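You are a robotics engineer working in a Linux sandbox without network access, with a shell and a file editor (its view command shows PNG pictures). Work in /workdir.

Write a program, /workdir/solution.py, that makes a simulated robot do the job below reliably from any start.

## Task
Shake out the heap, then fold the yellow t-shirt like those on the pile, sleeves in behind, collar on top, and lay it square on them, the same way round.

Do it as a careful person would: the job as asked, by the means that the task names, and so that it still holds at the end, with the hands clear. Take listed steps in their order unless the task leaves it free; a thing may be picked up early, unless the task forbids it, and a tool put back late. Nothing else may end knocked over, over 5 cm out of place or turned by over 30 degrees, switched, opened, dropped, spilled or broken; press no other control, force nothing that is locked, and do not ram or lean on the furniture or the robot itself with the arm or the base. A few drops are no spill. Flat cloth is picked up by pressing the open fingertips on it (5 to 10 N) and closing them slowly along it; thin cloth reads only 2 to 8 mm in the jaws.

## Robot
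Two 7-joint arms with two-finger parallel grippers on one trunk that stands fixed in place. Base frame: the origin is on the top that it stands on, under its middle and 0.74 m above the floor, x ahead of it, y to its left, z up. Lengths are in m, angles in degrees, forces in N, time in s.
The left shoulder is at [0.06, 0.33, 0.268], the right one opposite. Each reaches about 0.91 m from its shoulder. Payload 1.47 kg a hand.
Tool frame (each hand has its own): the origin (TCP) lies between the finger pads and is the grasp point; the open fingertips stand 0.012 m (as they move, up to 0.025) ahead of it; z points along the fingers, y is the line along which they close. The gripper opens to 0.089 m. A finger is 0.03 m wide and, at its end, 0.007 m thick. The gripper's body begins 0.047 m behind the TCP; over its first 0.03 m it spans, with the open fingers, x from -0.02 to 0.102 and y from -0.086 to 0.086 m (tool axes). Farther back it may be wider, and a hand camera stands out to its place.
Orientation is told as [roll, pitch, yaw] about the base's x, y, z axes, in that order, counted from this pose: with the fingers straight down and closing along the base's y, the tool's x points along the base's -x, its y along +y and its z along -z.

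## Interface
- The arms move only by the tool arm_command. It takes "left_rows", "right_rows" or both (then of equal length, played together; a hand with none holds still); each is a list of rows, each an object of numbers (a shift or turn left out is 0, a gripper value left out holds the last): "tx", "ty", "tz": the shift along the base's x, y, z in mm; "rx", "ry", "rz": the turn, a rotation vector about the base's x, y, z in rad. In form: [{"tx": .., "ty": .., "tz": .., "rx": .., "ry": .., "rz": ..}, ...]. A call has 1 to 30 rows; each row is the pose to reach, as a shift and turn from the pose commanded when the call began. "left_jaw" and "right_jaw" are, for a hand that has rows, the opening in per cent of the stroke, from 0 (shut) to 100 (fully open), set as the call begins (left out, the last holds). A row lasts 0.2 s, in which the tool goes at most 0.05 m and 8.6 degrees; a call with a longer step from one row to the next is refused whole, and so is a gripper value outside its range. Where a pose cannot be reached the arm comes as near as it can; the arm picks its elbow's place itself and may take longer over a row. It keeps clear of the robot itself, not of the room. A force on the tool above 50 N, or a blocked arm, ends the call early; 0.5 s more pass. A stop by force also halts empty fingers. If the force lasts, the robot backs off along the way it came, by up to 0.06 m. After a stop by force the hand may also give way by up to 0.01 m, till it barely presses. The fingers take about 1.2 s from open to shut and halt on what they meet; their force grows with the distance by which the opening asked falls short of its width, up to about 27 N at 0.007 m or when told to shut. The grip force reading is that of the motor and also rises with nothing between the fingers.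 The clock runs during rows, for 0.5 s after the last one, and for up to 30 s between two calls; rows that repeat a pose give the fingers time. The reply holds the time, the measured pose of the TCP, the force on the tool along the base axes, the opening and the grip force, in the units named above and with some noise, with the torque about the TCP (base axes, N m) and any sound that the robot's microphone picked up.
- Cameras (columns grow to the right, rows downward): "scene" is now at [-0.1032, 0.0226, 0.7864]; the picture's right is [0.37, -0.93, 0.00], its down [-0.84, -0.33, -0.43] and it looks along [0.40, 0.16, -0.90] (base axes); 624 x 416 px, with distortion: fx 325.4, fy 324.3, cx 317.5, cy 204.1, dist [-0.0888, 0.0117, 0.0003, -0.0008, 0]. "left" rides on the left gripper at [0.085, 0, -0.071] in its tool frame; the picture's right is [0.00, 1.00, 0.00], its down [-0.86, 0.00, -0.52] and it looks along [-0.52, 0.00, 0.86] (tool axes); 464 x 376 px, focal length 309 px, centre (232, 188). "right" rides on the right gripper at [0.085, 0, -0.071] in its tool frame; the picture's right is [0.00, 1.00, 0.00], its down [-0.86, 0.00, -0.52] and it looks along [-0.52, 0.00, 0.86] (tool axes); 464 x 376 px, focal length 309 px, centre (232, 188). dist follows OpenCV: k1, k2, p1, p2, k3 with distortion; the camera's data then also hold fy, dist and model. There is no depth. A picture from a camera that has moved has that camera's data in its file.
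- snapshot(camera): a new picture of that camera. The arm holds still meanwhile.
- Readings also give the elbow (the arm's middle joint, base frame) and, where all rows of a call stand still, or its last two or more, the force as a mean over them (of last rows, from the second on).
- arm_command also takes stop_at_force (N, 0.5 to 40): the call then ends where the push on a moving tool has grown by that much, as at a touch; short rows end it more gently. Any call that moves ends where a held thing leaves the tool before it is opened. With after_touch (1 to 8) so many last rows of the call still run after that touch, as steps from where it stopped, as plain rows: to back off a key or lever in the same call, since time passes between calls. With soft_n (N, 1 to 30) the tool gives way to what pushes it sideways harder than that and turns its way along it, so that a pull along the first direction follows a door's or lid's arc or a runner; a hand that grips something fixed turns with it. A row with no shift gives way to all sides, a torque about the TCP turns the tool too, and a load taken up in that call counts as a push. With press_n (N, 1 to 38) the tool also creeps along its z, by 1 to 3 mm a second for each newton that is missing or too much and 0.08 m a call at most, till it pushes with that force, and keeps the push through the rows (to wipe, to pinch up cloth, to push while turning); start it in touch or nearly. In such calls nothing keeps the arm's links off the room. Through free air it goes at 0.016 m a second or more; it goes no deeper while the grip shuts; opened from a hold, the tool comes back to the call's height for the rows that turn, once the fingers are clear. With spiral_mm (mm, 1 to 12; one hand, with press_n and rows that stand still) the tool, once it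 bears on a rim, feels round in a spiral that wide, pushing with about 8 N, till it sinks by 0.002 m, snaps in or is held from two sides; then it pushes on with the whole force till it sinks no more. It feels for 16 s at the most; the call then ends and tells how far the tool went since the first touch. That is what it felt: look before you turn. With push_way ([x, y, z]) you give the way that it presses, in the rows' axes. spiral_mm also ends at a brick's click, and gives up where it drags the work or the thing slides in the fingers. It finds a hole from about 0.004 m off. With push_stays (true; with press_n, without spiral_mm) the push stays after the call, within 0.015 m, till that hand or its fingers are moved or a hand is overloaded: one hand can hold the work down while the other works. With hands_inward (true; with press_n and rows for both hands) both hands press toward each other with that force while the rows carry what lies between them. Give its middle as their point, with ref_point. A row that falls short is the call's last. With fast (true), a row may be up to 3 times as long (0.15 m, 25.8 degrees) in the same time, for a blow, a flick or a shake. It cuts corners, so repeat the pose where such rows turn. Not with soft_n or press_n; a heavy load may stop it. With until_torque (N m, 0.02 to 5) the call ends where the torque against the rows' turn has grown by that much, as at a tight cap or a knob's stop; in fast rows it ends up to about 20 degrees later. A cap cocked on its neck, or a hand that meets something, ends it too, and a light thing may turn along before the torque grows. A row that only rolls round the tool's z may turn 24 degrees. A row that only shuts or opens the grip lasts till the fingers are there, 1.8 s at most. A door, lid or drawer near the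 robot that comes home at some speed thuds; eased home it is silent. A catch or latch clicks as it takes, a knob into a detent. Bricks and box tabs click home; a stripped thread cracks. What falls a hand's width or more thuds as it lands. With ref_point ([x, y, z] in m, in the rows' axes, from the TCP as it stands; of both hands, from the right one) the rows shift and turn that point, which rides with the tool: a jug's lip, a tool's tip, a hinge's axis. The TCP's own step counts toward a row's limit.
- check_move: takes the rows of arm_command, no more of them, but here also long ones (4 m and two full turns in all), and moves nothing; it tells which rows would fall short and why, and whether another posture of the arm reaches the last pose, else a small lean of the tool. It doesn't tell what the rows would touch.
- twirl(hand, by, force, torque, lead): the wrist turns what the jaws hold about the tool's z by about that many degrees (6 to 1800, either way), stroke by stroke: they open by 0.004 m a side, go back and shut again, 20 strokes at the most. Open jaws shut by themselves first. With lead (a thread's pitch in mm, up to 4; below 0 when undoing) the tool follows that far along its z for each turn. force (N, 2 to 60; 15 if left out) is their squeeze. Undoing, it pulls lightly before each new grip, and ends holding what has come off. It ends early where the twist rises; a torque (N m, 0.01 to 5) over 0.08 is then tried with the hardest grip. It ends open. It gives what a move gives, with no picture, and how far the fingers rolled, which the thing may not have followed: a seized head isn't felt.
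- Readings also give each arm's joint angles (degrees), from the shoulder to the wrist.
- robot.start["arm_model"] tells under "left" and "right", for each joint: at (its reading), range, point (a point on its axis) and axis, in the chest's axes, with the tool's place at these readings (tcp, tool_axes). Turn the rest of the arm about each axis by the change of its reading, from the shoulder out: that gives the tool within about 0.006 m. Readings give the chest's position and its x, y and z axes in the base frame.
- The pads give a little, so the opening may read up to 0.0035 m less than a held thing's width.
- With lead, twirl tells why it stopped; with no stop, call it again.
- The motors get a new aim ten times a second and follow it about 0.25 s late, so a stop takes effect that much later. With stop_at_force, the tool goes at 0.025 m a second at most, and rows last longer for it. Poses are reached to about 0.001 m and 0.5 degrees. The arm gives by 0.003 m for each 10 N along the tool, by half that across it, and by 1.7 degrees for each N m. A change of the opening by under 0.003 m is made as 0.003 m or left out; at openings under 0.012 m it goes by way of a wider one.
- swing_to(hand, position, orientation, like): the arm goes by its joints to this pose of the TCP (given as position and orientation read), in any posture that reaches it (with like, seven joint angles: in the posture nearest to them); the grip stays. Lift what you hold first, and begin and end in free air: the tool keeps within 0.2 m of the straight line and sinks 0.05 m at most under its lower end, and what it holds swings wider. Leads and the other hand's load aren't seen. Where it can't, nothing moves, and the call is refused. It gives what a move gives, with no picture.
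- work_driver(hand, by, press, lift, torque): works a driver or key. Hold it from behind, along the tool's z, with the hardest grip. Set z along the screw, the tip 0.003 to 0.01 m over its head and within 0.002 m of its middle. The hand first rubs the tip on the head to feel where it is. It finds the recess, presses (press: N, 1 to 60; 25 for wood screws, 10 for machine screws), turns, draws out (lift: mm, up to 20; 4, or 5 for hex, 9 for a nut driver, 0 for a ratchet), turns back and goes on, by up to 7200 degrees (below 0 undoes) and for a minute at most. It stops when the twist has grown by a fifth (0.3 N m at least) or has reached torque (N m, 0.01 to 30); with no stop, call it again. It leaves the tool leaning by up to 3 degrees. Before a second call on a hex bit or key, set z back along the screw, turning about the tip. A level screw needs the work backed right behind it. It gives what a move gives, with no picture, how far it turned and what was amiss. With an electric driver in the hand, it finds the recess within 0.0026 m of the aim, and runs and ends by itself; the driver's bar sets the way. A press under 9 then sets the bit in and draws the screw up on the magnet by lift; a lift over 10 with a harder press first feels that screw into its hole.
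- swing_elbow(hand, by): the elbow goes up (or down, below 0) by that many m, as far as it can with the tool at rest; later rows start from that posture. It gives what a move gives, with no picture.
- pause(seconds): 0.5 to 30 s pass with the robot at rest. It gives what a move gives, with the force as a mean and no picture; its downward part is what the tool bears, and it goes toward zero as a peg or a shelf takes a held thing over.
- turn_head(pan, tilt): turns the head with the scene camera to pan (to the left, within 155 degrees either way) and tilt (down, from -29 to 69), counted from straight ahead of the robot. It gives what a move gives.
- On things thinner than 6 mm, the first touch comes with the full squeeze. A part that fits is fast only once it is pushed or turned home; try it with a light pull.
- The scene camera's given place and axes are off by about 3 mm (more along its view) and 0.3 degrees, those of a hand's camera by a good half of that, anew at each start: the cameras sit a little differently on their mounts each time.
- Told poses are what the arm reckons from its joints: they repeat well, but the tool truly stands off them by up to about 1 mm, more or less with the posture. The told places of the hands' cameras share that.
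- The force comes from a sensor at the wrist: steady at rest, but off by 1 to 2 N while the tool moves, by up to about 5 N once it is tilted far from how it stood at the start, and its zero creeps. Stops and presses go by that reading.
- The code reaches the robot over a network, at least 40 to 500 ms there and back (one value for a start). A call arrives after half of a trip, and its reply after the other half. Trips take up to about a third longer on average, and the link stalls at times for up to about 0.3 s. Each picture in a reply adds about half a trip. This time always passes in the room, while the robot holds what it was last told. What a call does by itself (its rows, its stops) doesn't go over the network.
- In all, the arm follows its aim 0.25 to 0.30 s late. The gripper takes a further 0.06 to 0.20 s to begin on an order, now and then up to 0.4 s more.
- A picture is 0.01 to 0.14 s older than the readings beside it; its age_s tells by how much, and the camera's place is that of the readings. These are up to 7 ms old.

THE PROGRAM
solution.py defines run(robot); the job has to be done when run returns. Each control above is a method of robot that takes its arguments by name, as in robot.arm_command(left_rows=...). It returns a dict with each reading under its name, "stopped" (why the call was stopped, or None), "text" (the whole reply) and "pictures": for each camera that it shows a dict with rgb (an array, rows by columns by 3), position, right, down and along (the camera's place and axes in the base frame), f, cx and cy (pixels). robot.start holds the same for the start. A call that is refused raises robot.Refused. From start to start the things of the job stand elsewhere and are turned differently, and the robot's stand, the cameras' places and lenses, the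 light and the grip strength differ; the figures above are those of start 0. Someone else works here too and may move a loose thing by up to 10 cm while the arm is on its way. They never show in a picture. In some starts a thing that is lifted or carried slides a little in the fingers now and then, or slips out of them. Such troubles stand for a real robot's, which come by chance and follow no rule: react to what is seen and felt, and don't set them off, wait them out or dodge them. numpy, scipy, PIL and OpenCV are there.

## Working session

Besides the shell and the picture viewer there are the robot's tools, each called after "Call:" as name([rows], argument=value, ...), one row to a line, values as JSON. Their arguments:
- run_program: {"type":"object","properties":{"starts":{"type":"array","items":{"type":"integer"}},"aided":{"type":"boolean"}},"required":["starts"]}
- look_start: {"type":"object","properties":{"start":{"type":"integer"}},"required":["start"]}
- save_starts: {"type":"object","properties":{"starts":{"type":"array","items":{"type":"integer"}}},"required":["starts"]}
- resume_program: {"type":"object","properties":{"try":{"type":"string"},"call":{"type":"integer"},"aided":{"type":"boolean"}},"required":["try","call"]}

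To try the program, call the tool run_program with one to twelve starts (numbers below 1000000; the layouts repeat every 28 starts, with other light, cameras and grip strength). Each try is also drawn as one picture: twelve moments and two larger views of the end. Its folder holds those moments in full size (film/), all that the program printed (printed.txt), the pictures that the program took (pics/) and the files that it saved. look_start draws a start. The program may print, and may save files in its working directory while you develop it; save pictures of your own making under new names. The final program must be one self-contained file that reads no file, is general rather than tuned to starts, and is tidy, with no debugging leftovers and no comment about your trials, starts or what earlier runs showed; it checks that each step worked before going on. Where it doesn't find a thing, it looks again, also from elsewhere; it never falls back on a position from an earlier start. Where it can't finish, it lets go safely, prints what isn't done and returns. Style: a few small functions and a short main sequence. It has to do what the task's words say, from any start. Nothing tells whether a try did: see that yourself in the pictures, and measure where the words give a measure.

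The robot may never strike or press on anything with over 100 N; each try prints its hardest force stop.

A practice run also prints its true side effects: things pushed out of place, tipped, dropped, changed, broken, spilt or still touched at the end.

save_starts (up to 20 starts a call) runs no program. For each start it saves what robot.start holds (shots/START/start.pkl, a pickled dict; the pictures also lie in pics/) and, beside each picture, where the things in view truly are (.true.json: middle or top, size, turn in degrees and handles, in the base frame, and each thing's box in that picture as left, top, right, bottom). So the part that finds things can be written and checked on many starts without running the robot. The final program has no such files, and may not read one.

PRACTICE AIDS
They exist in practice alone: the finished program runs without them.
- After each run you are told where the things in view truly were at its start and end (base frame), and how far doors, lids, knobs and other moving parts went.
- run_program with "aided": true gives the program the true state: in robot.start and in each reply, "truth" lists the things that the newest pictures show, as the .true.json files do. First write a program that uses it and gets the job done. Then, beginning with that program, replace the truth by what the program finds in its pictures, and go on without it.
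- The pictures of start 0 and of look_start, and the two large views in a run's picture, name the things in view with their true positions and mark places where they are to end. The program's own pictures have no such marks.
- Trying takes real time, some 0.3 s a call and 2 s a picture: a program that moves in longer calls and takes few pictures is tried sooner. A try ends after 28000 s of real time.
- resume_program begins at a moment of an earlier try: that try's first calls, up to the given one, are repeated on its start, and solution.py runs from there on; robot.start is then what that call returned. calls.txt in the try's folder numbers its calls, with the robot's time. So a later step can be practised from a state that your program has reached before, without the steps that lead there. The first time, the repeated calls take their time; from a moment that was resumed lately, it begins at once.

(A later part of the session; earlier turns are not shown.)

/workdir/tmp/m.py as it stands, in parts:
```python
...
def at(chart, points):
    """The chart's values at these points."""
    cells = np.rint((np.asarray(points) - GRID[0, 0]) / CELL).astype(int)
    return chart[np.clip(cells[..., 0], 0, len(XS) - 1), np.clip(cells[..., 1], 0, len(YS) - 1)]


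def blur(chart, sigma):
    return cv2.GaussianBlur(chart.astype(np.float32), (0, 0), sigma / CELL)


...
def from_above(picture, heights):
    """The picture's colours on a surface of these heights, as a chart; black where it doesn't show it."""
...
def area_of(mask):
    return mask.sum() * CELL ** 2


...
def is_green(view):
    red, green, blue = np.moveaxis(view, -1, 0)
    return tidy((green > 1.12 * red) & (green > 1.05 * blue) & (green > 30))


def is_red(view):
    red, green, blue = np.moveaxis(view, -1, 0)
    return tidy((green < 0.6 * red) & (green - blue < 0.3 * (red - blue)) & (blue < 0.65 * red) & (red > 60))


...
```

Call:
run_program(starts=[476,477,478,479,480,481,482,483,484,485,486,487])

```text
start 476: the program ran to its end; ended at 1357 s after 586 calls; force stops 0; side effects: none; picture: runs/040_start476/film.png
truly, at the start (base frame, m): yellow t-shirt middle [0.213, 0.093, 0.028], its own corners (two of the hem, then the upper outer ends) [[0.227, 0.029, 0.002], [0.291, 0.095, 0.002], [0.3, 0.135, 0.001], [0.162, 0.015, 0.001]], the middle of its top edge [0.184, 0.19, 0.002], 20% lying open; folded red t-shirt middle [0.451, 0.178, 0.039], turned 49.0 degrees; folded blue t-shirt middle [0.446, 0.191, 0.018], turned 46.0 degrees; bamboo board middle [0.449, 0.185, 0.004], turned 48.0 degrees
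truly, at the end (base frame, m): yellow t-shirt middle [0.321, -0.075, -0.008], its own corners (two of the hem, then the upper outer ends) [[0.141, 0.07, 0.001], [0.091, -0.155, 0.003], [0.306, -0.249, -0.111], [0.459, 0.048, 0.009]], the middle of its top edge [0.472, -0.081, -0.088], 68% lying open
Not done: the shirt could not be folded

start 477: the program ran to its end; ended at 13 s after 9 calls; force stops 0; side effects: none; picture: runs/040_start477/film.png
truly, at the start (base frame, m): yellow t-shirt middle [0.229, 0.05, 0.028], its own corners (two of the hem, then the upper outer ends) [[0.268, -0.002, 0.002], [0.298, 0.085, 0.002], [0.29, 0.125, 0.001], [0.214, -0.042, 0.001]], the middle of its top edge [0.162, 0.127, 0.002], 21% lying open; folded red t-shirt middle [0.495, 0.1, 0.039], turned 44.0 degrees; folded blue t-shirt middle [0.495, 0.114, 0.018], turned 41.0 degrees; bamboo board middle [0.493, 0.107, 0.004], turned 42.0 degrees
truly, at the end (base frame, m): yellow t-shirt middle [0.229, 0.05, 0.028], its own corners (two of the hem, then the upper outer ends) [[0.268, -0.002, 0.002], [0.298, 0.085, 0.002], [0.29, 0.125, 0.001], [0.214, -0.042, 0.001]], the middle of its top edge [0.162, 0.127, 0.002], 21% lying open
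Not done: the pile was not found

start 478: the program ran to its end; ended at 264 s after 129 calls; force stops 0; side effects: none; picture: runs/040_start478/film.png
truly, at the start (base frame, m): yellow t-shirt middle [0.276, 0.153, 0.028], its own corners (two of the hem, then the upper outer ends) [[0.287, 0.089, 0.002], [0.354, 0.152, 0.002], [0.365, 0.191, 0.001], [0.22, 0.079, 0.001]], the middle of its top edge [0.253, 0.253, 0.002], 21% lying open; folded red t-shirt middle [0.507, 0.25, 0.039], turned 29.0 degrees; folded blue t-shirt middle [0.51, 0.262, 0.018], turned 26.0 degrees; bamboo board middle [0.507, 0.257, 0.004], turned 27.0 degrees
truly, at the end (base frame, m): yellow t-shirt middle [0.508, 0.247, 0.062], its own corners (two of the hem, then the upper outer ends) [[0.453, 0.321, 0.051], [0.5, 0.343, 0.056], [0.466, 0.262, 0.051], [0.531, 0.286, 0.058]], the middle of its top edge [0.451, 0.342, 0.051], 28% lying open
Done: the shirt lies folded on the pile.

start 479: the program ran to its end; ended at 255 s after 127 calls; force stops 0; side effects: none; picture: runs/040_start479/film.png
truly, at the start (base frame, m): yellow t-shirt middle [0.437, -0.016, 0.028], its own corners (two of the hem, then the upper outer ends) [[0.5, -0.033, 0.002], [0.471, 0.054, 0.002], [0.44, 0.08, 0.001], [0.482, -0.098, 0.001]], the middle of its top edge [0.337, 0.003, 0.002], 20% lying open; folded red t-shirt middle [0.459, 0.33, 0.039], turned 109.0 degrees; folded blue t-shirt middle [0.446, 0.331, 0.018], turned 107.0 degrees; bamboo board middle [0.451, 0.331, 0.004], turned 108.0 degrees
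truly, at the end (base frame, m): yellow t-shirt middle [0.457, 0.325, 0.06], its own corners (two of the hem, then the upper outer ends) [[0.368, 0.287, 0.051], [0.345, 0.342, 0.051], [0.435, 0.284, 0.05], [0.422, 0.366, 0.062]], the middle of its top edge [0.355, 0.282, 0.052], 28% lying open
Done: the shirt lies folded on the pile.

start 480: the program ran to its end; ended at 252 s after 128 calls; force stops 0; side effects: none; picture: runs/040_start480/film.png
truly, at the start (base frame, m): yellow t-shirt middle [0.184, 0.061, 0.028], its own corners (two of the hem, then the upper outer ends) [[0.225, 0.01, 0.002], [0.253, 0.097, 0.002], [0.244, 0.137, 0.001], [0.172, -0.032, 0.001]], the middle of its top edge [0.115, 0.136, 0.002], 20% lying open; folded red t-shirt middle [0.481, 0.177, 0.039], turned 25.0 degrees; folded blue t-shirt middle [0.483, 0.187, 0.018], turned 23.0 degrees; bamboo board middle [0.482, 0.184, 0.004], turned 24.0 degrees
truly, at the end (base frame, m): yellow t-shirt middle [0.484, 0.172, 0.061], its own corners (two of the hem, then the upper outer ends) [[0.448, 0.25, 0.053], [0.495, 0.247, 0.065], [0.434, 0.169, 0.06], [0.507, 0.218, 0.05]], the middle of its top edge [0.438, 0.279, 0.051], 29% lying open
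Done: the shirt lies folded on the pile.

start 481: the program ran to its end; ended at 255 s after 127 calls; force stops 0; side effects: none; picture: runs/040_start481/film.png
truly, at the start (base frame, m): yellow t-shirt middle [0.505, 0.079, 0.028], its own corners (two of the hem, then the upper outer ends) [[0.563, 0.049, 0.002], [0.552, 0.14, 0.002], [0.528, 0.173, 0.001], [0.532, -0.011, 0.001]], the middle of its top edge [0.411, 0.119, 0.002], 20% lying open; folded red t-shirt middle [0.482, 0.331, 0.039], turned 117.0 degrees; folded blue t-shirt middle [0.47, 0.336, 0.018], turned 114.0 degrees; bamboo board middle [0.475, 0.331, 0.004], turned 115.0 degrees
truly, at the end (base frame, m): yellow t-shirt middle [0.482, 0.326, 0.06], its own corners (two of the hem, then the upper outer ends) [[0.405, 0.262, 0.06], [0.384, 0.319, 0.051], [0.473, 0.281, 0.05], [0.44, 0.341, 0.058]], the middle of its top edge [0.385, 0.268, 0.053], 29% lying open
Done: the shirt lies folded on the pile.

start 482: the program ran to its end; ended at 302 s after 128 calls; force stops 0; side effects: none; picture: runs/040_start482/film.png
truly, at the start (base frame, m): yellow t-shirt middle [0.331, 0.049, 0.028], its own corners (two of the hem, then the upper outer ends) [[0.357, -0.011, 0.002], [0.407, 0.066, 0.002], [0.408, 0.107, 0.001], [0.296, -0.037, 0.001]], the middle of its top edge [0.284, 0.139, 0.002], 20% lying open; folded red t-shirt middle [0.569, 0.199, 0.039], turned 36.0 degrees; folded blue t-shirt middle [0.573, 0.216, 0.018], turned 34.0 degrees; bamboo board middle [0.568, 0.206, 0.004], turned 35.0 degrees
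truly, at the end (base frame, m): yellow t-shirt middle [0.57, 0.189, 0.06], its own corners (two of the hem, then the upper outer ends) [[0.509, 0.258, 0.051], [0.553, 0.277, 0.053], [0.538, 0.186, 0.05], [0.568, 0.237, 0.065]], the middle of its top edge [0.506, 0.283, 0.051], 29% lying open
Done: the shirt lies folded on the pile.

start 483: the program ran to its end; ended at 285 s after 127 calls; force stops 0; side effects: none; picture: runs/040_start483/film.png
truly, at the start (base frame, m): yellow t-shirt middle [0.327, 0.007, 0.028], its own corners (two of the hem, then the upper outer ends) [[0.361, -0.049, 0.002], [0.399, 0.035, 0.002], [0.394, 0.075, 0.005], [0.304, -0.083, 0.001]], the middle of its top edge [0.267, 0.09, 0.002], 20% lying open; folded red t-shirt middle [0.532, 0.112, 0.039], turned 55.0 degrees; folded blue t-shirt middle [0.522, 0.121, 0.018], turned 52.0 degrees; bamboo board middle [0.528, 0.118, 0.004], turned 54.0 degrees
truly, at the end (base frame, m): yellow t-shirt middle [0.531, 0.107, 0.061], its own corners (two of the hem, then the upper outer ends) [[0.429, 0.144, 0.051], [0.475, 0.162, 0.051], [0.5, 0.083, 0.05], [0.523, 0.153, 0.062]], the middle of its top edge [0.436, 0.173, 0.05], 29% lying open
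Done: the shirt lies folded on the pile.

start 484: the program ran to its end; ended at 263 s after 126 calls; force stops 0; side effects: none; picture: runs/040_start484/film.png
truly, at the start (base frame, m): yellow t-shirt middle [0.412, -0.04, 0.028], its own corners (two of the hem, then the upper outer ends) [[0.456, 0.008, 0.002], [0.365, 0.021, 0.002], [0.327, 0.006, 0.001], [0.505, -0.037, 0.001]], the middle of its top edge [0.349, -0.121, 0.002], 20% lying open; folded red t-shirt middle [0.248, 0.143, 0.039], turned 137.0 degrees; folded blue t-shirt middle [0.235, 0.14, 0.018], turned 134.0 degrees; bamboo board middle [0.241, 0.14, 0.004], turned 135.0 degrees
truly, at the end (base frame, m): yellow t-shirt middle [0.238, 0.148, 0.061], its own corners (two of the hem, then the upper outer ends) [[0.187, 0.073, 0.051], [0.156, 0.139, 0.064], [0.231, 0.116, 0.064], [0.185, 0.145, 0.05]], the middle of its top edge [0.159, 0.067, 0.047], 28% lying open
Done: the shirt lies folded on the pile.

start 485: the program ran to its end; ended at 1309 s after 594 calls; force stops 0; side effects: none; picture: runs/040_start485/film.png
truly, at the start (base frame, m): yellow t-shirt middle [0.416, -0.006, 0.028], its own corners (two of the hem, then the upper outer ends) [[0.481, -0.016, 0.002], [0.442, 0.067, 0.002], [0.408, 0.09, 0.001], [0.47, -0.082, 0.001]], the middle of its top edge [0.315, 0.002, 0.002], 20% lying open; folded red t-shirt middle [0.521, 0.239, 0.039], turned 74.0 degrees; folded blue t-shirt middle [0.514, 0.25, 0.018], turned 72.0 degrees; bamboo board middle [0.515, 0.244, 0.004], turned 73.0 degrees
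truly, at the end (base frame, m): yellow t-shirt middle [0.414, -0.154, 0.01], its own corners (two of the hem, then the upper outer ends) [[0.477, -0.279, 0.007], [0.458, -0.258, 0.002], [0.518, 0.073, 0.009], [0.28, -0.276, 0.003]], the middle of its top edge [0.286, -0.029, 0.012], 64% lying open
Not done: the shirt could not be folded

start 486: the program ran to its end; ended at 284 s after 128 calls; force stops 0; side effects: none; picture: runs/040_start486/film.png
truly, at the start (base frame, m): yellow t-shirt middle [0.162, 0.069, 0.028], its own corners (two of the hem, then the upper outer ends) [[0.192, 0.011, 0.002], [0.236, 0.091, 0.002], [0.235, 0.132, 0.001], [0.132, -0.019, 0.001]], the middle of its top edge [0.109, 0.156, 0.002], 20% lying open; folded red t-shirt middle [0.487, 0.258, 0.039], turned 54.0 degrees; folded blue t-shirt middle [0.478, 0.268, 0.018], turned 51.0 degrees; bamboo board middle [0.484, 0.265, 0.004], turned 52.0 degrees
truly, at the end (base frame, m): yellow t-shirt middle [0.494, 0.256, 0.061], its own corners (two of the hem, then the upper outer ends) [[0.39, 0.281, 0.051], [0.433, 0.303, 0.051], [0.438, 0.245, 0.051], [0.504, 0.285, 0.058]], the middle of its top edge [0.399, 0.325, 0.051], 29% lying open
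Done: the shirt lies folded on the pile.

start 487: the program ran to its end; ended at 251 s after 128 calls; force stops 0; side effects: none; picture: runs/040_start487/film.png
truly, at the start (base frame, m): yellow t-shirt middle [0.187, 0.007, 0.028], its own corners (two of the hem, then the upper outer ends) [[0.193, -0.058, 0.002], [0.264, -0.001, 0.002], [0.279, 0.038, 0.001], [0.126, -0.064, 0.001]], the middle of its top edge [0.17, 0.108, 0.002], 21% lying open; folded red t-shirt middle [0.528, 0.171, 0.039], turned 43.0 degrees; folded blue t-shirt middle [0.528, 0.186, 0.018], turned 41.0 degrees; bamboo board middle [0.526, 0.179, 0.004], turned 42.0 degrees
truly, at the end (base frame, m): yellow t-shirt middle [0.535, 0.169, 0.061], its own corners (two of the hem, then the upper outer ends) [[0.448, 0.22, 0.052], [0.49, 0.23, 0.052], [0.486, 0.162, 0.051], [0.527, 0.208, 0.06]], the middle of its top edge [0.454, 0.251, 0.051], 29% lying open
Done: the shirt lies folded on the pile.
```

```bash
cd /workdir; cat runs/040_start477/log.txt | cut -c1-200; ls runs/040_start477/pics; python3 - <<'E'
import cv2,glob,numpy as np
f=sorted(glob.glob('runs/040_start477/pics/*scene.png'))
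ims=[cv2.imread(x) for x in f]; ims+=[ims[0]*0]*(-len(ims)%2)
cv2.imwrite('tmp/b.png',np.vstack([np.hstack(ims[i:i+2]) for i in range(0,len(ims),2)]))
E
python3 tmp/looks.py runs/040_start476 runs/040_start485
```

```text
[8 12 r24] SETBACK ('the pile was not found',) ['_run_module_as_main:203', '_run_code:88', '<module>:74', 'run:1157', 'run:1065', '__init__:435']
000_left.json
000_left.png
000_right.json
000_right.png
000_scene.json
000_scene.png
005_scene.json
005_scene.png
007_scene.json
007_scene.png
009_scene.json
009_scene.png
```

View /workdir/tmp/b.png

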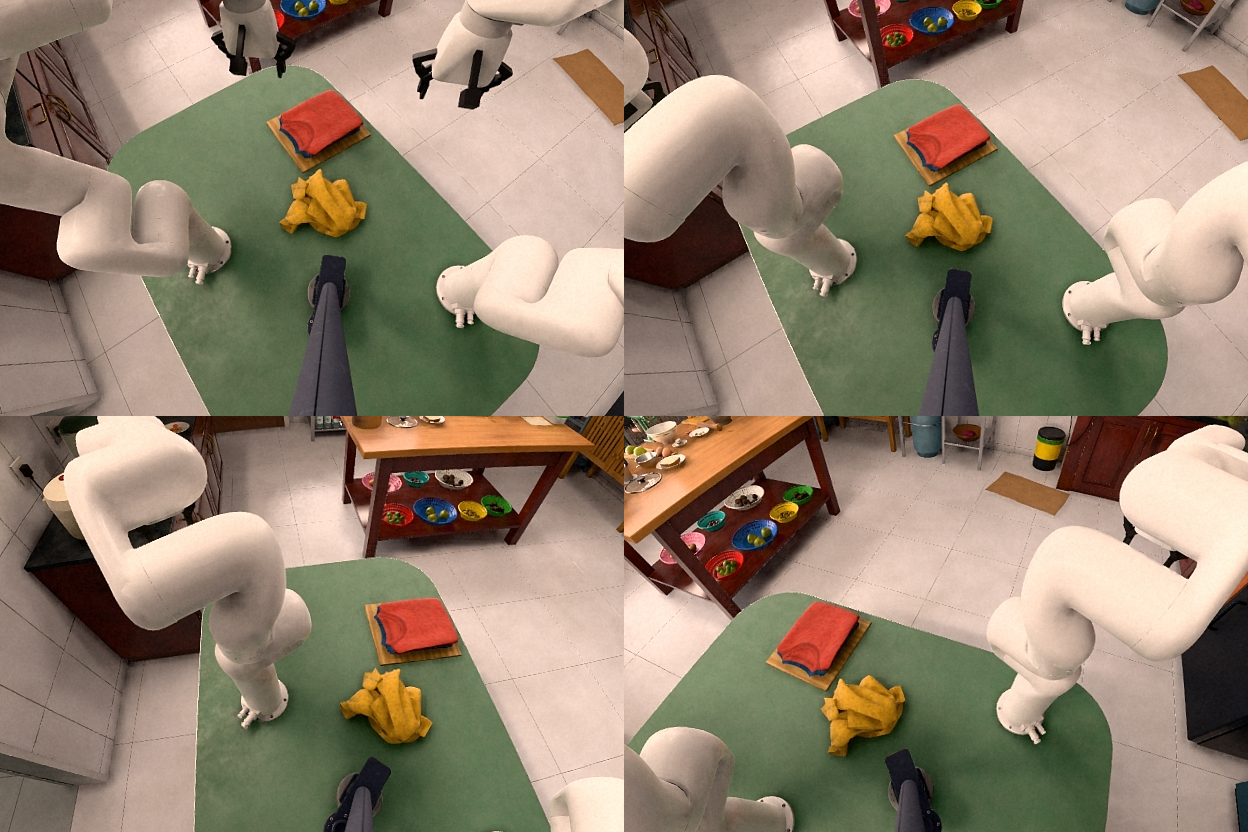

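View /workdir/tmp/a.png

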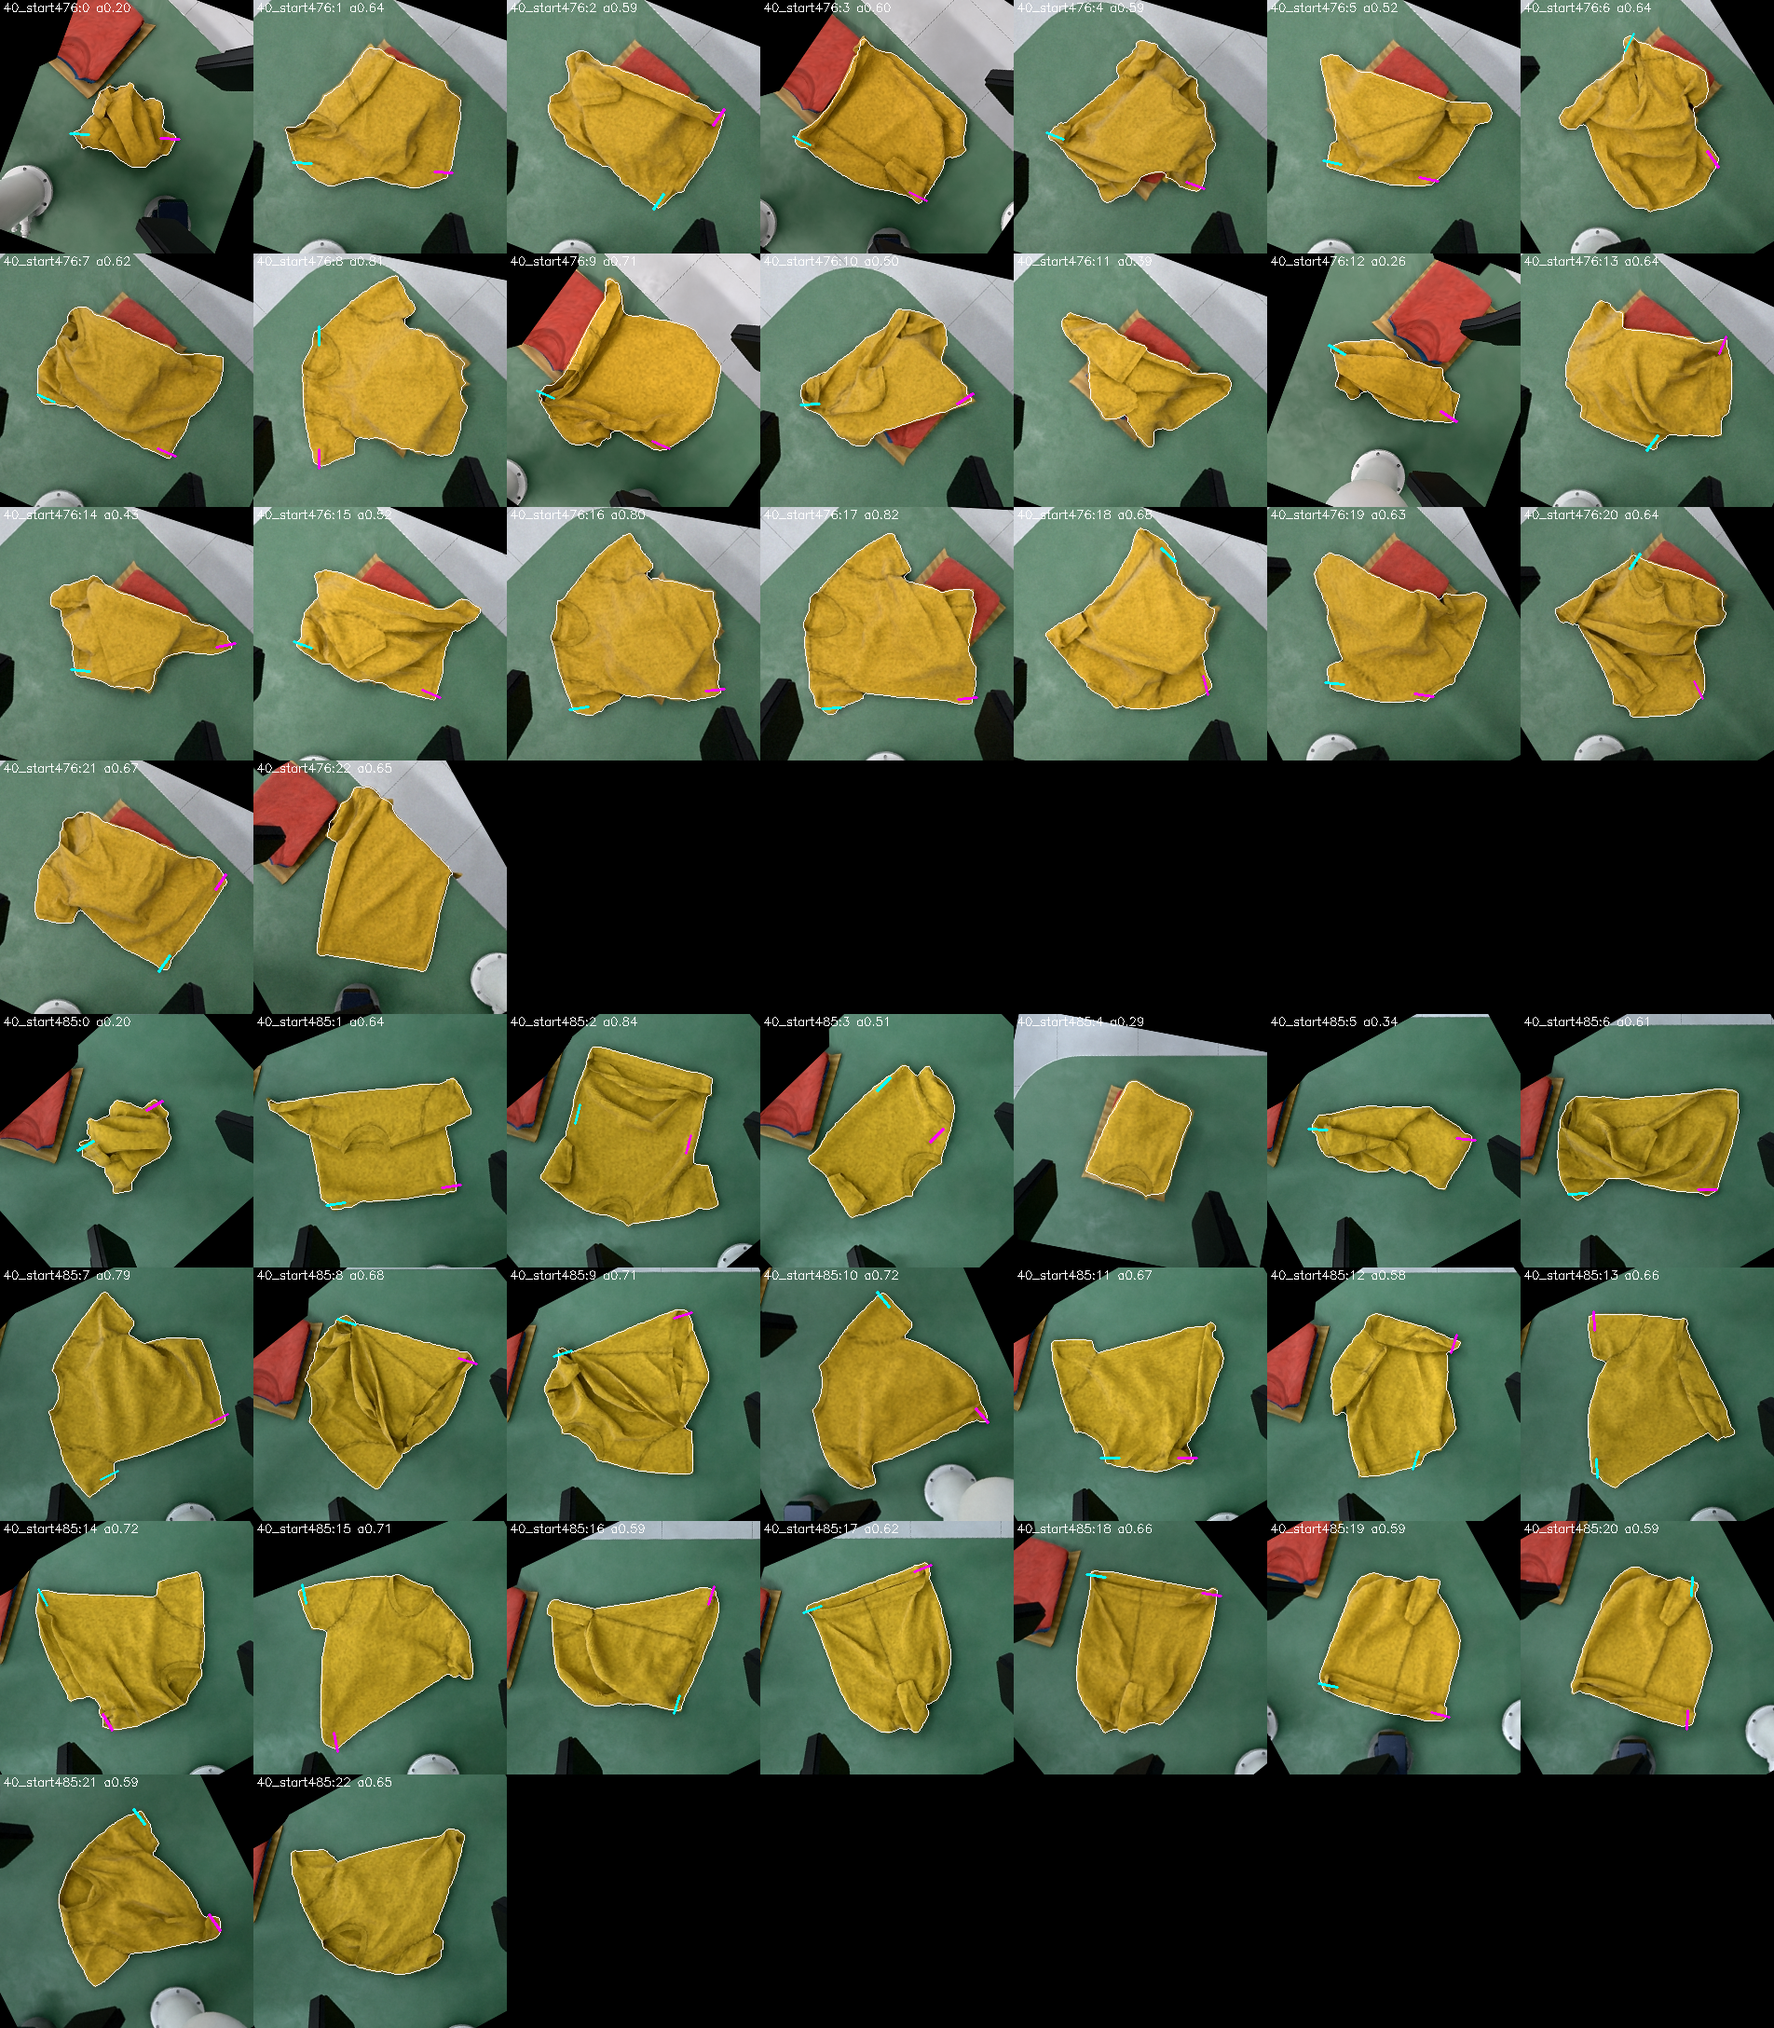

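```bash
cd /workdir; for s in 476 477 478 479 480 481 482 483 484 485 486 487; do echo $s $(grep -h "flaws" runs/040_start$s/log.txt | sed -E 's/^\[[0-9 r]*\] //'); done; grep -E "LOOK|find_flat|middle_p|choose_c|plan_lay|SETB|pull_taut" runs/040_start476/log.txt | sed -E 's/^\[[0-9 r]*\] //; s/after pull_taut l \[([-0-9.]+), ([-0-9.]+).*\| r \[([-0-9.]+), ([-0-9.]+).*/taut \1 \2 \3 \4/; s/pile \[.*//' | tr '\n' ' ' | sed 's/LOOK/\nLOOK/g' | cut -c1-330; echo;  grep -E "LOOK|find_flat|middle_p|choose_c|plan_lay|SETB|pull_taut" runs/040_start485/log.txt | sed -E 's/^\[[0-9 r]*\] //; s/after pull_taut l \[([-0-9.]+), ([-0-9.]+).*\| r \[([-0-9.]+), ([-0-9.]+).*/taut \1 \2 \3 \4/; s/pile \[.*//' | tr '\n' ' ' | sed 's/LOOK/\nLOOK/g' | cut -c1-300
cat > tmp/t_477.py <<'E'
import sys,json; sys.path.insert(0,'/workdir/tmp')
from m import *
def load(f):
    p={k:np.array(v) if isinstance(v,list) else v for k,v in json.load(open(f[:-4]+'.json')).items()}; p['rgb']=cv2.imread(f)[...,::-1].copy(); return p
if __name__=='__main__':
    p=load('runs/040_start477/pics/005_scene.png'); v=from_above(p,0.045)
    print(at(v,(0.495,0.1)),at(blur(v,0.01),(0.495,0.1)),at(blur(v,0.01),(0.3,0.3)),area_of(is_green(from_above(p,0))),area_of(is_red(v)))
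E
python3 tmp/t_477.py
```

```text
476 flaws -> {'edges': 3.939, 'size': 6.283, 'cloth sticking out': 6.457, 'corners': 1.128, 'collar': 1.479, 'wrinkles': 1.943}
477
478 flaws -> {'edges': 0.599, 'size': 0.706, 'cloth sticking out': 0.535, 'corners': 0.578, 'collar': 0.439, 'wrinkles': 0.428}
479 flaws -> {'edges': 0.757, 'size': 0.51, 'cloth sticking out': 0.475, 'corners': 0.735, 'collar': 0.431, 'wrinkles': 0.527}
480 flaws -> {'edges': 0.413, 'size': 0.357, 'cloth sticking out': 0.176, 'corners': 0.335, 'collar': 0.417, 'wrinkles': 0.525}
481 flaws -> {'edges': 0.716, 'size': 0.498, 'cloth sticking out': 0.254, 'corners': 0.38, 'collar': 0.454, 'wrinkles': 0.429}
482 flaws -> {'edges': 0.459, 'size': 0.394, 'cloth sticking out': 0.411, 'corners': 0.364, 'collar': 0.425, 'wrinkles': 0.547}
483 flaws -> {'edges': 0.635, 'size': 0.416, 'cloth sticking out': 0.279, 'corners': 0.29, 'collar': 0.44, 'wrinkles': 0.518}
484 flaws -> {'edges': 0.711, 'size': 0.609, 'cloth sticking out': 0.161, 'corners': 0.411, 'collar': 0.448, 'wrinkles': 0.509}
485 flaws -> {'edges': 0.742, 'size': 0.708, 'cloth sticking out': 0.595, 'corners': 0.676, 'collar': 0.451, 'wrinkles': 0.925}
486 flaws -> {'edges': 0.499, 'size': 0.508, 'cloth sticking out': 0.218, 'corners': 0.428, 'collar': 0.437, 'wrinkles': 0.559}
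487 flaws -> {'edges': 0.511, 'size': 0.434, 'cloth sticking out': 0.189, 'corners': 0.375, 'collar': 0.433, 'wrinkles': 0.55}

LOOK 0 area 0.20  find_flat -> [None, None] choose_corners -> [{'left': [0.193, 0.203], 'right': [0.183, -0.01]}, False] taut 0.334 0.136 0.324 -0.136 plan_lay -> [[0.49, 0.33, 50.0], 1] 
LOOK 1 area 0.64  find_flat -> [[0.408, 0.265, 256.5], 'front'] middle_pinches -> [{'left': [0.269, 0.299, 256.5], 'right': [0.518, 0.239, 256.5]}, 5.682] choose_corners -> [{'left': [0.301, 0.38], 'right': [0.279, 0.046]}, np.False_] taut 0.342 0.186 0.317 -0.188 plan_lay -> [[0.49, 0.14, -20.0], 1] 
LOOK 2 area 0.59  find_flat -> [None, None] choose_corners -> [{'left': [0.21, 0.13], 'right': [0.409, -0.012]}, np.True_] taut 0.281 0.131 0.377 -0.131 plan_lay -> [[0.38, 0.14, 60.0], 1] 
LOOK 3 area 0.60  find_flat -> [None, None] choose_corners -> [{'left': [0.256, 0.208], 'right': [0.123, -0.068]}, np.True_] taut 0.382 0.147 0.277 -0.156 plan_lay -> [[0.53, 0.3, 45.0], 1] 
LOOK 4 area 0.59  find_flat -> [None, None] choose_corners -> [{'left': [0.441, 0.405], 'right': [0.324, 0.075]}, np.False_] taut 0.398 0.193 0.261 -0.194 plan_lay -> [[0.49, 0.14, -20.0], 1] 
LOOK 5 area 0.52  find_flat -> [None, None] choose_corners -> [{'left': [0.302, 0.329], 'right': [0.262, 0.101]}, np.False_] taut 0.349 0.115 0.309 -0.116 plan_lay -> [[0.47, 0.35, 50.0], 1] 
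LOOK 6 area 0.64  find_flat -> [None, None] choose_corners -> [{'left': [0.559, 0.256], 'right': [0.283, 0.06]}, np.False_] taut 0.402 0.203 0.253 -0.206 plan_lay -> [[0.49, 0.14, -20.0], 1] 
LOOK 7 area 0.62  find_flat -> [None, None] choose_corners -> [{'left': [0.338, 0.363], 'right': [0.211, 0.078]}, np.True_] taut 0.388 0.16 0.271 -0.162 plan_lay -> [[0.29, 0.24, 0.0], -1] 
LOOK 8 area 0.81  find_flat -> [[0.434, 0.237, 270.0], None] choose_corners -> [{'left': [0.575, 0.389], 'right': [0.285, 0.389]}, np.True_] taut 0.379 0.14 0.277 -0.142 plan_lay -> [[0.39, 0.14, 60.0], 1] SETBACK ('a move of the arms fell short',) ['lay:644', 'g:1115', 'let_go:620', 'withdraw:626', 'move:233', 'play:215'] 
LOOK 9 area 0.71  find_flat -> [None, None] choose_corners -> [{'left': [0.272, 0.224], 'right': [0.153, -0.049]}, np.False_] taut 0.382 0.145 0.276 -0.145 plan_lay -> [[0.55, 0.3, 40.0], 1] 
LOOK 10 area 0.50  find_flat -> [None, None] choose_corners -> [{'left': [0.433, 0.41], 'right': [0.447, 0.045]}, np.False_] taut 0.321 0.219 0.338 -0.219 plan_lay -> [[0.49, 0.14, -20.0], 1] 
LOOK 11 area 0.39  find_flat -> [None, None] 
LOOK 12 area 0.26  find_flat -> [None, None] choose_corners -> [{'left': [0.356, 0.428], 'right': [0.199, 0.164]}, False] taut 0.393 0.178 0.263 -0.18 plan_lay -> [[0.49, 0.14, -20.0], 1] 
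LOOK 13 area 0.64  find_flat -> [None, None] choose_corners -> [{'left': [0.23, 0.156], 'right': [0.462, -0.009]}, np.False_] taut 0.262 0.184 0.395 -0.184 plan_lay -> [[0.49, 0.14, -20.0], 1] 
LOOK 14 area 0.43  find_flat -> [None, None] choose_corners -> [{'left': [0.343, 0.313], 'right': [0.402, -0.03]}, np.False_] taut 0.294 0.196 0.362 -0.2 plan_lay -> [[0.49, 0.14, -20.0], 1] 
LOOK 15 area 0.52  find_flat -> [None, None] choose_corners -> [{'left': [0.382, 0.358], 'right': [0.267, 0.054]}, np.True_] taut 0.389 0.165 0.269 -0.168 plan_lay -> [[0.29, 0.24, 0.0], -1] 
LOOK 16 area 0.80  find_flat -> [[0.454, 0.201, 91.5], 'front'] middle_pinches -> [{'left': [0.567, 0.204, 91.5], 'right': [0.324, 0.197, 91.5]}, 8.738] choose_corners -> [{'left': [0.283, 0.386], 'right': [0.326, 0.066]}, np.True_] taut 0.305 0.176 0.353 -0.178 plan_lay -> [[0.23, 0.31, 0.0], -1] 
LOOK 17 area 0.82  find_flat -> [[0.4, 0.267, 86.0], 'front'] middle_pinches -> [{'left': [0.267, 0.276, 86.0], 'right': [0.498, 0.26, 86.0]}, 5.858] choose_corners -> [{'left': [0.224, 0.458], 'right': [0.247, 0.138]}, np.False_] taut 0.316 0.163 0.343 -0.167 plan_lay -> [[0.53, 0.3, 45.0], 1] 
LOOK 18 area 0.68  find_flat -> [None, None] choose_corners -> [{'left': [0.611, 0.142], 'right': [0.304, 0.054]}, np.True_] taut 0.4 0.193 0.258 -0.193 plan_lay -> [[0.49, 0.14, -20.0], 1] 
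LOOK 19 area 0.63  find_flat -> [None, None] choose_corners -> [{'left': [0.241, 0.329], 'right': [0.214, 0.118]}, np.False_] taut 0.342 0.108 0.317 -0.108 plan_lay -> [[0.47, 0.35, 50.0], 1] 
LOOK 20 area 0.64  find_flat -> [None, None] choose_corners -> [{'left': [0.531, 0.252], 'right': [0.227, 0.1]}, np.False_] taut 0.4 0.195 0.257 -0.199 plan_lay -> [[0.49, 0.14, -20.0], 1] 
LOOK 21 area 0.67  find_flat -> [[0.359, 0.149, 56.5], 'front'] middle_pinches -> [{'left': [0.28, 0.201, 56.5], 'right': [0.467, 0.077, 56.5]}, 6.84] choose_corners -> [{'left': [0.206, 0.08], 'right': [0.398, -0.053]}, np.True_] taut 0.287 0.115 0.37 -0.114 plan_lay -> [[0.1, -0.03, -10.0], -1.0] 
LOOK 22 area 0.65  SETBACK ('the shirt could not be folded',) ['_run_module_as_main:203', '_run_code:88', '<module>:74', 'run:1157', 'run:1071'] 


LOOK 0 area 0.20  find_flat -> [None, None] choose_corners -> [{'left': [0.411, 0.092], 'right': [0.505, -0.07]}, False] taut 0.256 0.204 0.402 -0.205 plan_lay -> [[0.53, -0.15, 5.0], 1] 
LOOK 1 area 0.64  find_flat -> [None, None] choose_corners -> [{'left': [0.274, -0.082], 'right': [0.315, -0.356]}, np.True_] taut 0.308 0.141 0.349 -0.139 plan_lay -> [[0.52, -0.1, -15.0], 1] 
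LOOK 2 area 0.84  find_flat -> [[0.398, -0.066, 164.5], 'front'] middle_pinches -> [{'left': [0.434, 0.064, 164.5], 'right': [0.362, -0.196, 164.5]}, 0.002] middle_pinches -> [{'left': [0.434, 0.064, 164.5], 'right': [0.362, -0.196, 164.5]}, 0.002] plan_lay -> [[0.42, 0.04, 45.0], 1.0] taut 0.436 0.
LOOK 3 area 0.51  find_flat -> [None, None] 
LOOK 4 area 0.29  find_flat -> [None, None] 
LOOK 5 area 0.34  find_flat -> [None, None] choose_corners -> [{'left': [0.459, 0.058], 'right': [0.435, -0.293]}, False] taut 0.342 0.193 0.316 -0.192 plan_lay -> [[0.53, -0.12, 5.0], 1] 
LOOK 6 area 0.61  find_flat -> [None, None] choose_corners -> [{'left': [0.327, 0.063], 'right': [0.336, -0.242]}, np.False_] taut 0.323 0.176 0.333 -0.175 plan_lay -> [[0.24, -0.24, 25.0], -1] 
LOOK 7 area 0.79  find_flat -> [[0.436, -0.218, 19.5], None] choose_corners -> [{'left': [0.194, -0.137], 'right': [0.328, -0.396]}, np.True_] taut 0.277 0.146 0.381 -0.145 plan_lay -> [[0.52, -0.09, -15.0], 1] 
LOOK 8 area 0.68  find_flat -> [None, None] choose_corners -> [{'left': [0.6, 0.043], 'right': [0.507, -0.244]}, np.True_] taut 0.377 0.152 0.279 -0.151 plan_lay -> [[0.57, -0.12, 20.0], 1.0] 
LOOK 9 area 0.71  find_flat -> [None, None] choose_corners -> [{'left': [0.532, 0.031], 'right': [0.622, -0.252]}, np.True_] taut 0.28 0.152 0.377 -0.151 plan_lay -> [[0.22, -0.25, 20.0], -1.0] 
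LOOK 10 area 0.72  find_flat -> [None, None] choose_corners -> [{'left': [0.513, -0.17], 'right': [0.239, -0.402]}, np.False_] taut 0.395 0.182 0.261 -0.181 plan_lay -> [[0.53, -0.12, 5.0], 1] 
LOOK 11 area 0.67  find_flat -> [None, None] choose_corners -> [{'left': [0.257, -0.054], 'right': [0.258, -0.237]}, np.False_] taut 0.329 0.097 0.329 -0.096 plan_lay -> [[0.53, -0.09, -10.0], 1] 
LOOK 12 area 0.58  find_flat -> [None, None] choose_corners -> [{'left': [0.281, -0.107], 'right': [0.556, -0.197]}, np.True_] taut 0.273 0.154 0.383 -0.152 plan_lay -> [[0.24, -0.22, 25.0], -1] 
LOOK 13 area 0.66  find_flat -> [None, None] choose_corners -> [{'left': [0.219, -0.054], 'right': [0.569, -0.048]}, np.True_] taut 0.265 0.18 0.392 -0.178 plan_lay -> [[0.53, -0.12, 5.0], 1] 
LOOK 14 area 0.72  find_flat -> [None, None] choose_corners -> [{'left': [0.526, 0.066], 'right': [0.231, -0.088]}, np.False_] taut 0.389 0.169 0.268 -0.169 plan_lay -> [[0.25, -0.23, 25.0], -1] 
LOOK 15 area 0.71  find_flat -> [None, None] choose_corners -> [{'left': [0.507, -0.025], 'right': [0.156, -0.1]}, np.False_] taut 0.393 0.179 0.263 -0.181 plan_lay -> [[0.53, -0.12, 5.0], 1] 
LOOK 16 area 0.59  find_flat -> [None, None] choose_corners -> [{'left': [0.334, -0.233], 'right': [0.591, -0.315]}, np.True_] taut 0.277 0.142 0.379 -0.139 plan_lay -> [[0.57, -0.12, 20.0], 1] 
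LOOK 17 area 0.62  find_flat -> [None, None] choose_corners -> [{'left': [0.557, 0.019], 'right': [0.654, -0.241]}, np.True_] taut 0.281 0.134 0.376 -0.131 plan_lay -> [[0.51, -0.07, -10.0], 1.0] 
LOOK 18 area 0.66  find_flat -> [None, None] choose_corners -> [{'left': [0.532, 0.061], 'right': [0.489, -0.212]}, np.True_] taut 0.35 0.137 0.306 -0.138 plan_lay -> [[0.17, 0.0, -15.0], -1.0] 
LOOK 19 area 0.59  find_flat -> [None, None] choose_corners -> [{'left': [0.155, 0.145], 'right': [0.087, -0.12]}, np.True_] taut 0.363 0.134 0.295 -0.135 plan_lay -> [[0.16, -0.01, -15.0], -1.0] 
LOOK 20 area 0.59  find_flat -> [None, None] choose_corners -> [{'left': [0.404, -0.14], 'right': [0.089, -0.129]}, np.True_] taut 0.389 0.166 0.27 -0.167 plan_lay -> [[0.24, -0.24, 25.0], -1] 
LOOK 21 area 0.59  find_flat -> [None, None] choose_corners -> [{'left': [0.526, -0.24], 'right': [0.277, -0.418]}, np.True_] taut 0.394 0.179 0.264 -0.176 plan_lay -> [[0.53, -0.12, 5.0], 1] 
LOOK 22 area 0.65  SETBACK ('the shirt could not be folded',) ['_run_module_as_main:203', '_run_code:88', '<module>:74', 'run:1157', 'run:1071'] 
[216.89844  75.00781  55.25   ] [216.90005  74.85407  55.60461] [112.6572   127.52634   94.479294] 0.36631199999999997 0.06301999999999999
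```

```bash
cd /workdir; cat tmp/packets.py | head -30; python3 tmp/packets.py '040_start*'
```

```text
"""packets.py PATTERN: last look of each run in the true pile frame"""
import sys; sys.path.insert(0,'/workdir/tmp')
from t_see import *
ims=[]
for d in sorted(glob.glob('/workdir/runs/'+sys.argv[1])):
    try: Ls=pickle.load(open(d+'/looks.pkl','rb'))
    except Exception: continue
    for i,L in enumerate(Ls):
        s=site_from(L); sh=reshirt(L,s)
        if not lies_on_pile(s,sh): continue
        red=[t for t in (L['truth'] or []) if t['name'].startswith('folded red')]
        pose=np.array([*red[0]['centre'][:2],red[0]['yaw']+90]) if red else s.pile
        px=0.0008; N=390; a=(np.arange(N)-N/2)*px
        pts=place(pose,np.stack(np.meshgrid(-a,-a,indexing='ij'),-1))
        v=from_above_pts(L['picture'],0.07,pts); v=v*200/np.percentile(v[150:240,150:240,0],60)
        im=np.ascontiguousarray(v.clip(0,255).astype(np.uint8)[...,::-1])
        P=lambda q:np.rint((N/2-np.asarray(q)/px)[...,::-1]).astype(np.int32)
        for g,col in ((0,(255,255,255)),(0.025,(255,0,0))): cv2.polylines(im,[P(np.array([(1,1),(1,-1),(-1,-1),(-1,1)])*(PILE_LENGTH/2+g,PILE_WIDTH/2+g))],True,col,1)
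        txt=d.split('/')[-1].replace('start','')+':%d'%i
        if L['truth']:
            t=ty(L); txt+=' top%.3f '%t['top_z']+str(np.round(local(pose,t['centre'][:2]),3))
            for k,p in enumerate(t['own_corners']): cv2.circle(im,tuple(P(local(pose,p[:2])).tolist()),3,[(255,0,0),(255,160,0),(0,0,255),(160,0,255)][k],-1)
            cv2.circle(im,tuple(P(local(pose,t['neck'][:2])).tolist()),3,(0,0,0),-1)
        cv2.putText(im,txt,(3,13),0,0.48,(255,255,255),1); cv2.putText(im,' '.join('%s%.0f'%(k[:4],v*100) for k,v in flaws(s,as_packet(s,sh)).items()),(3,N-6),0,0.45,(255,255,255),1); ims.append(im)
W=min(5,len(ims)); ims+=[ims[0]*0]*(-len(ims)%W)
cv2.imwrite('/workdir/tmp/a.png',np.vstack([np.hstack(ims[i:i+W]) for i in range(0,len(ims),W)]))
```

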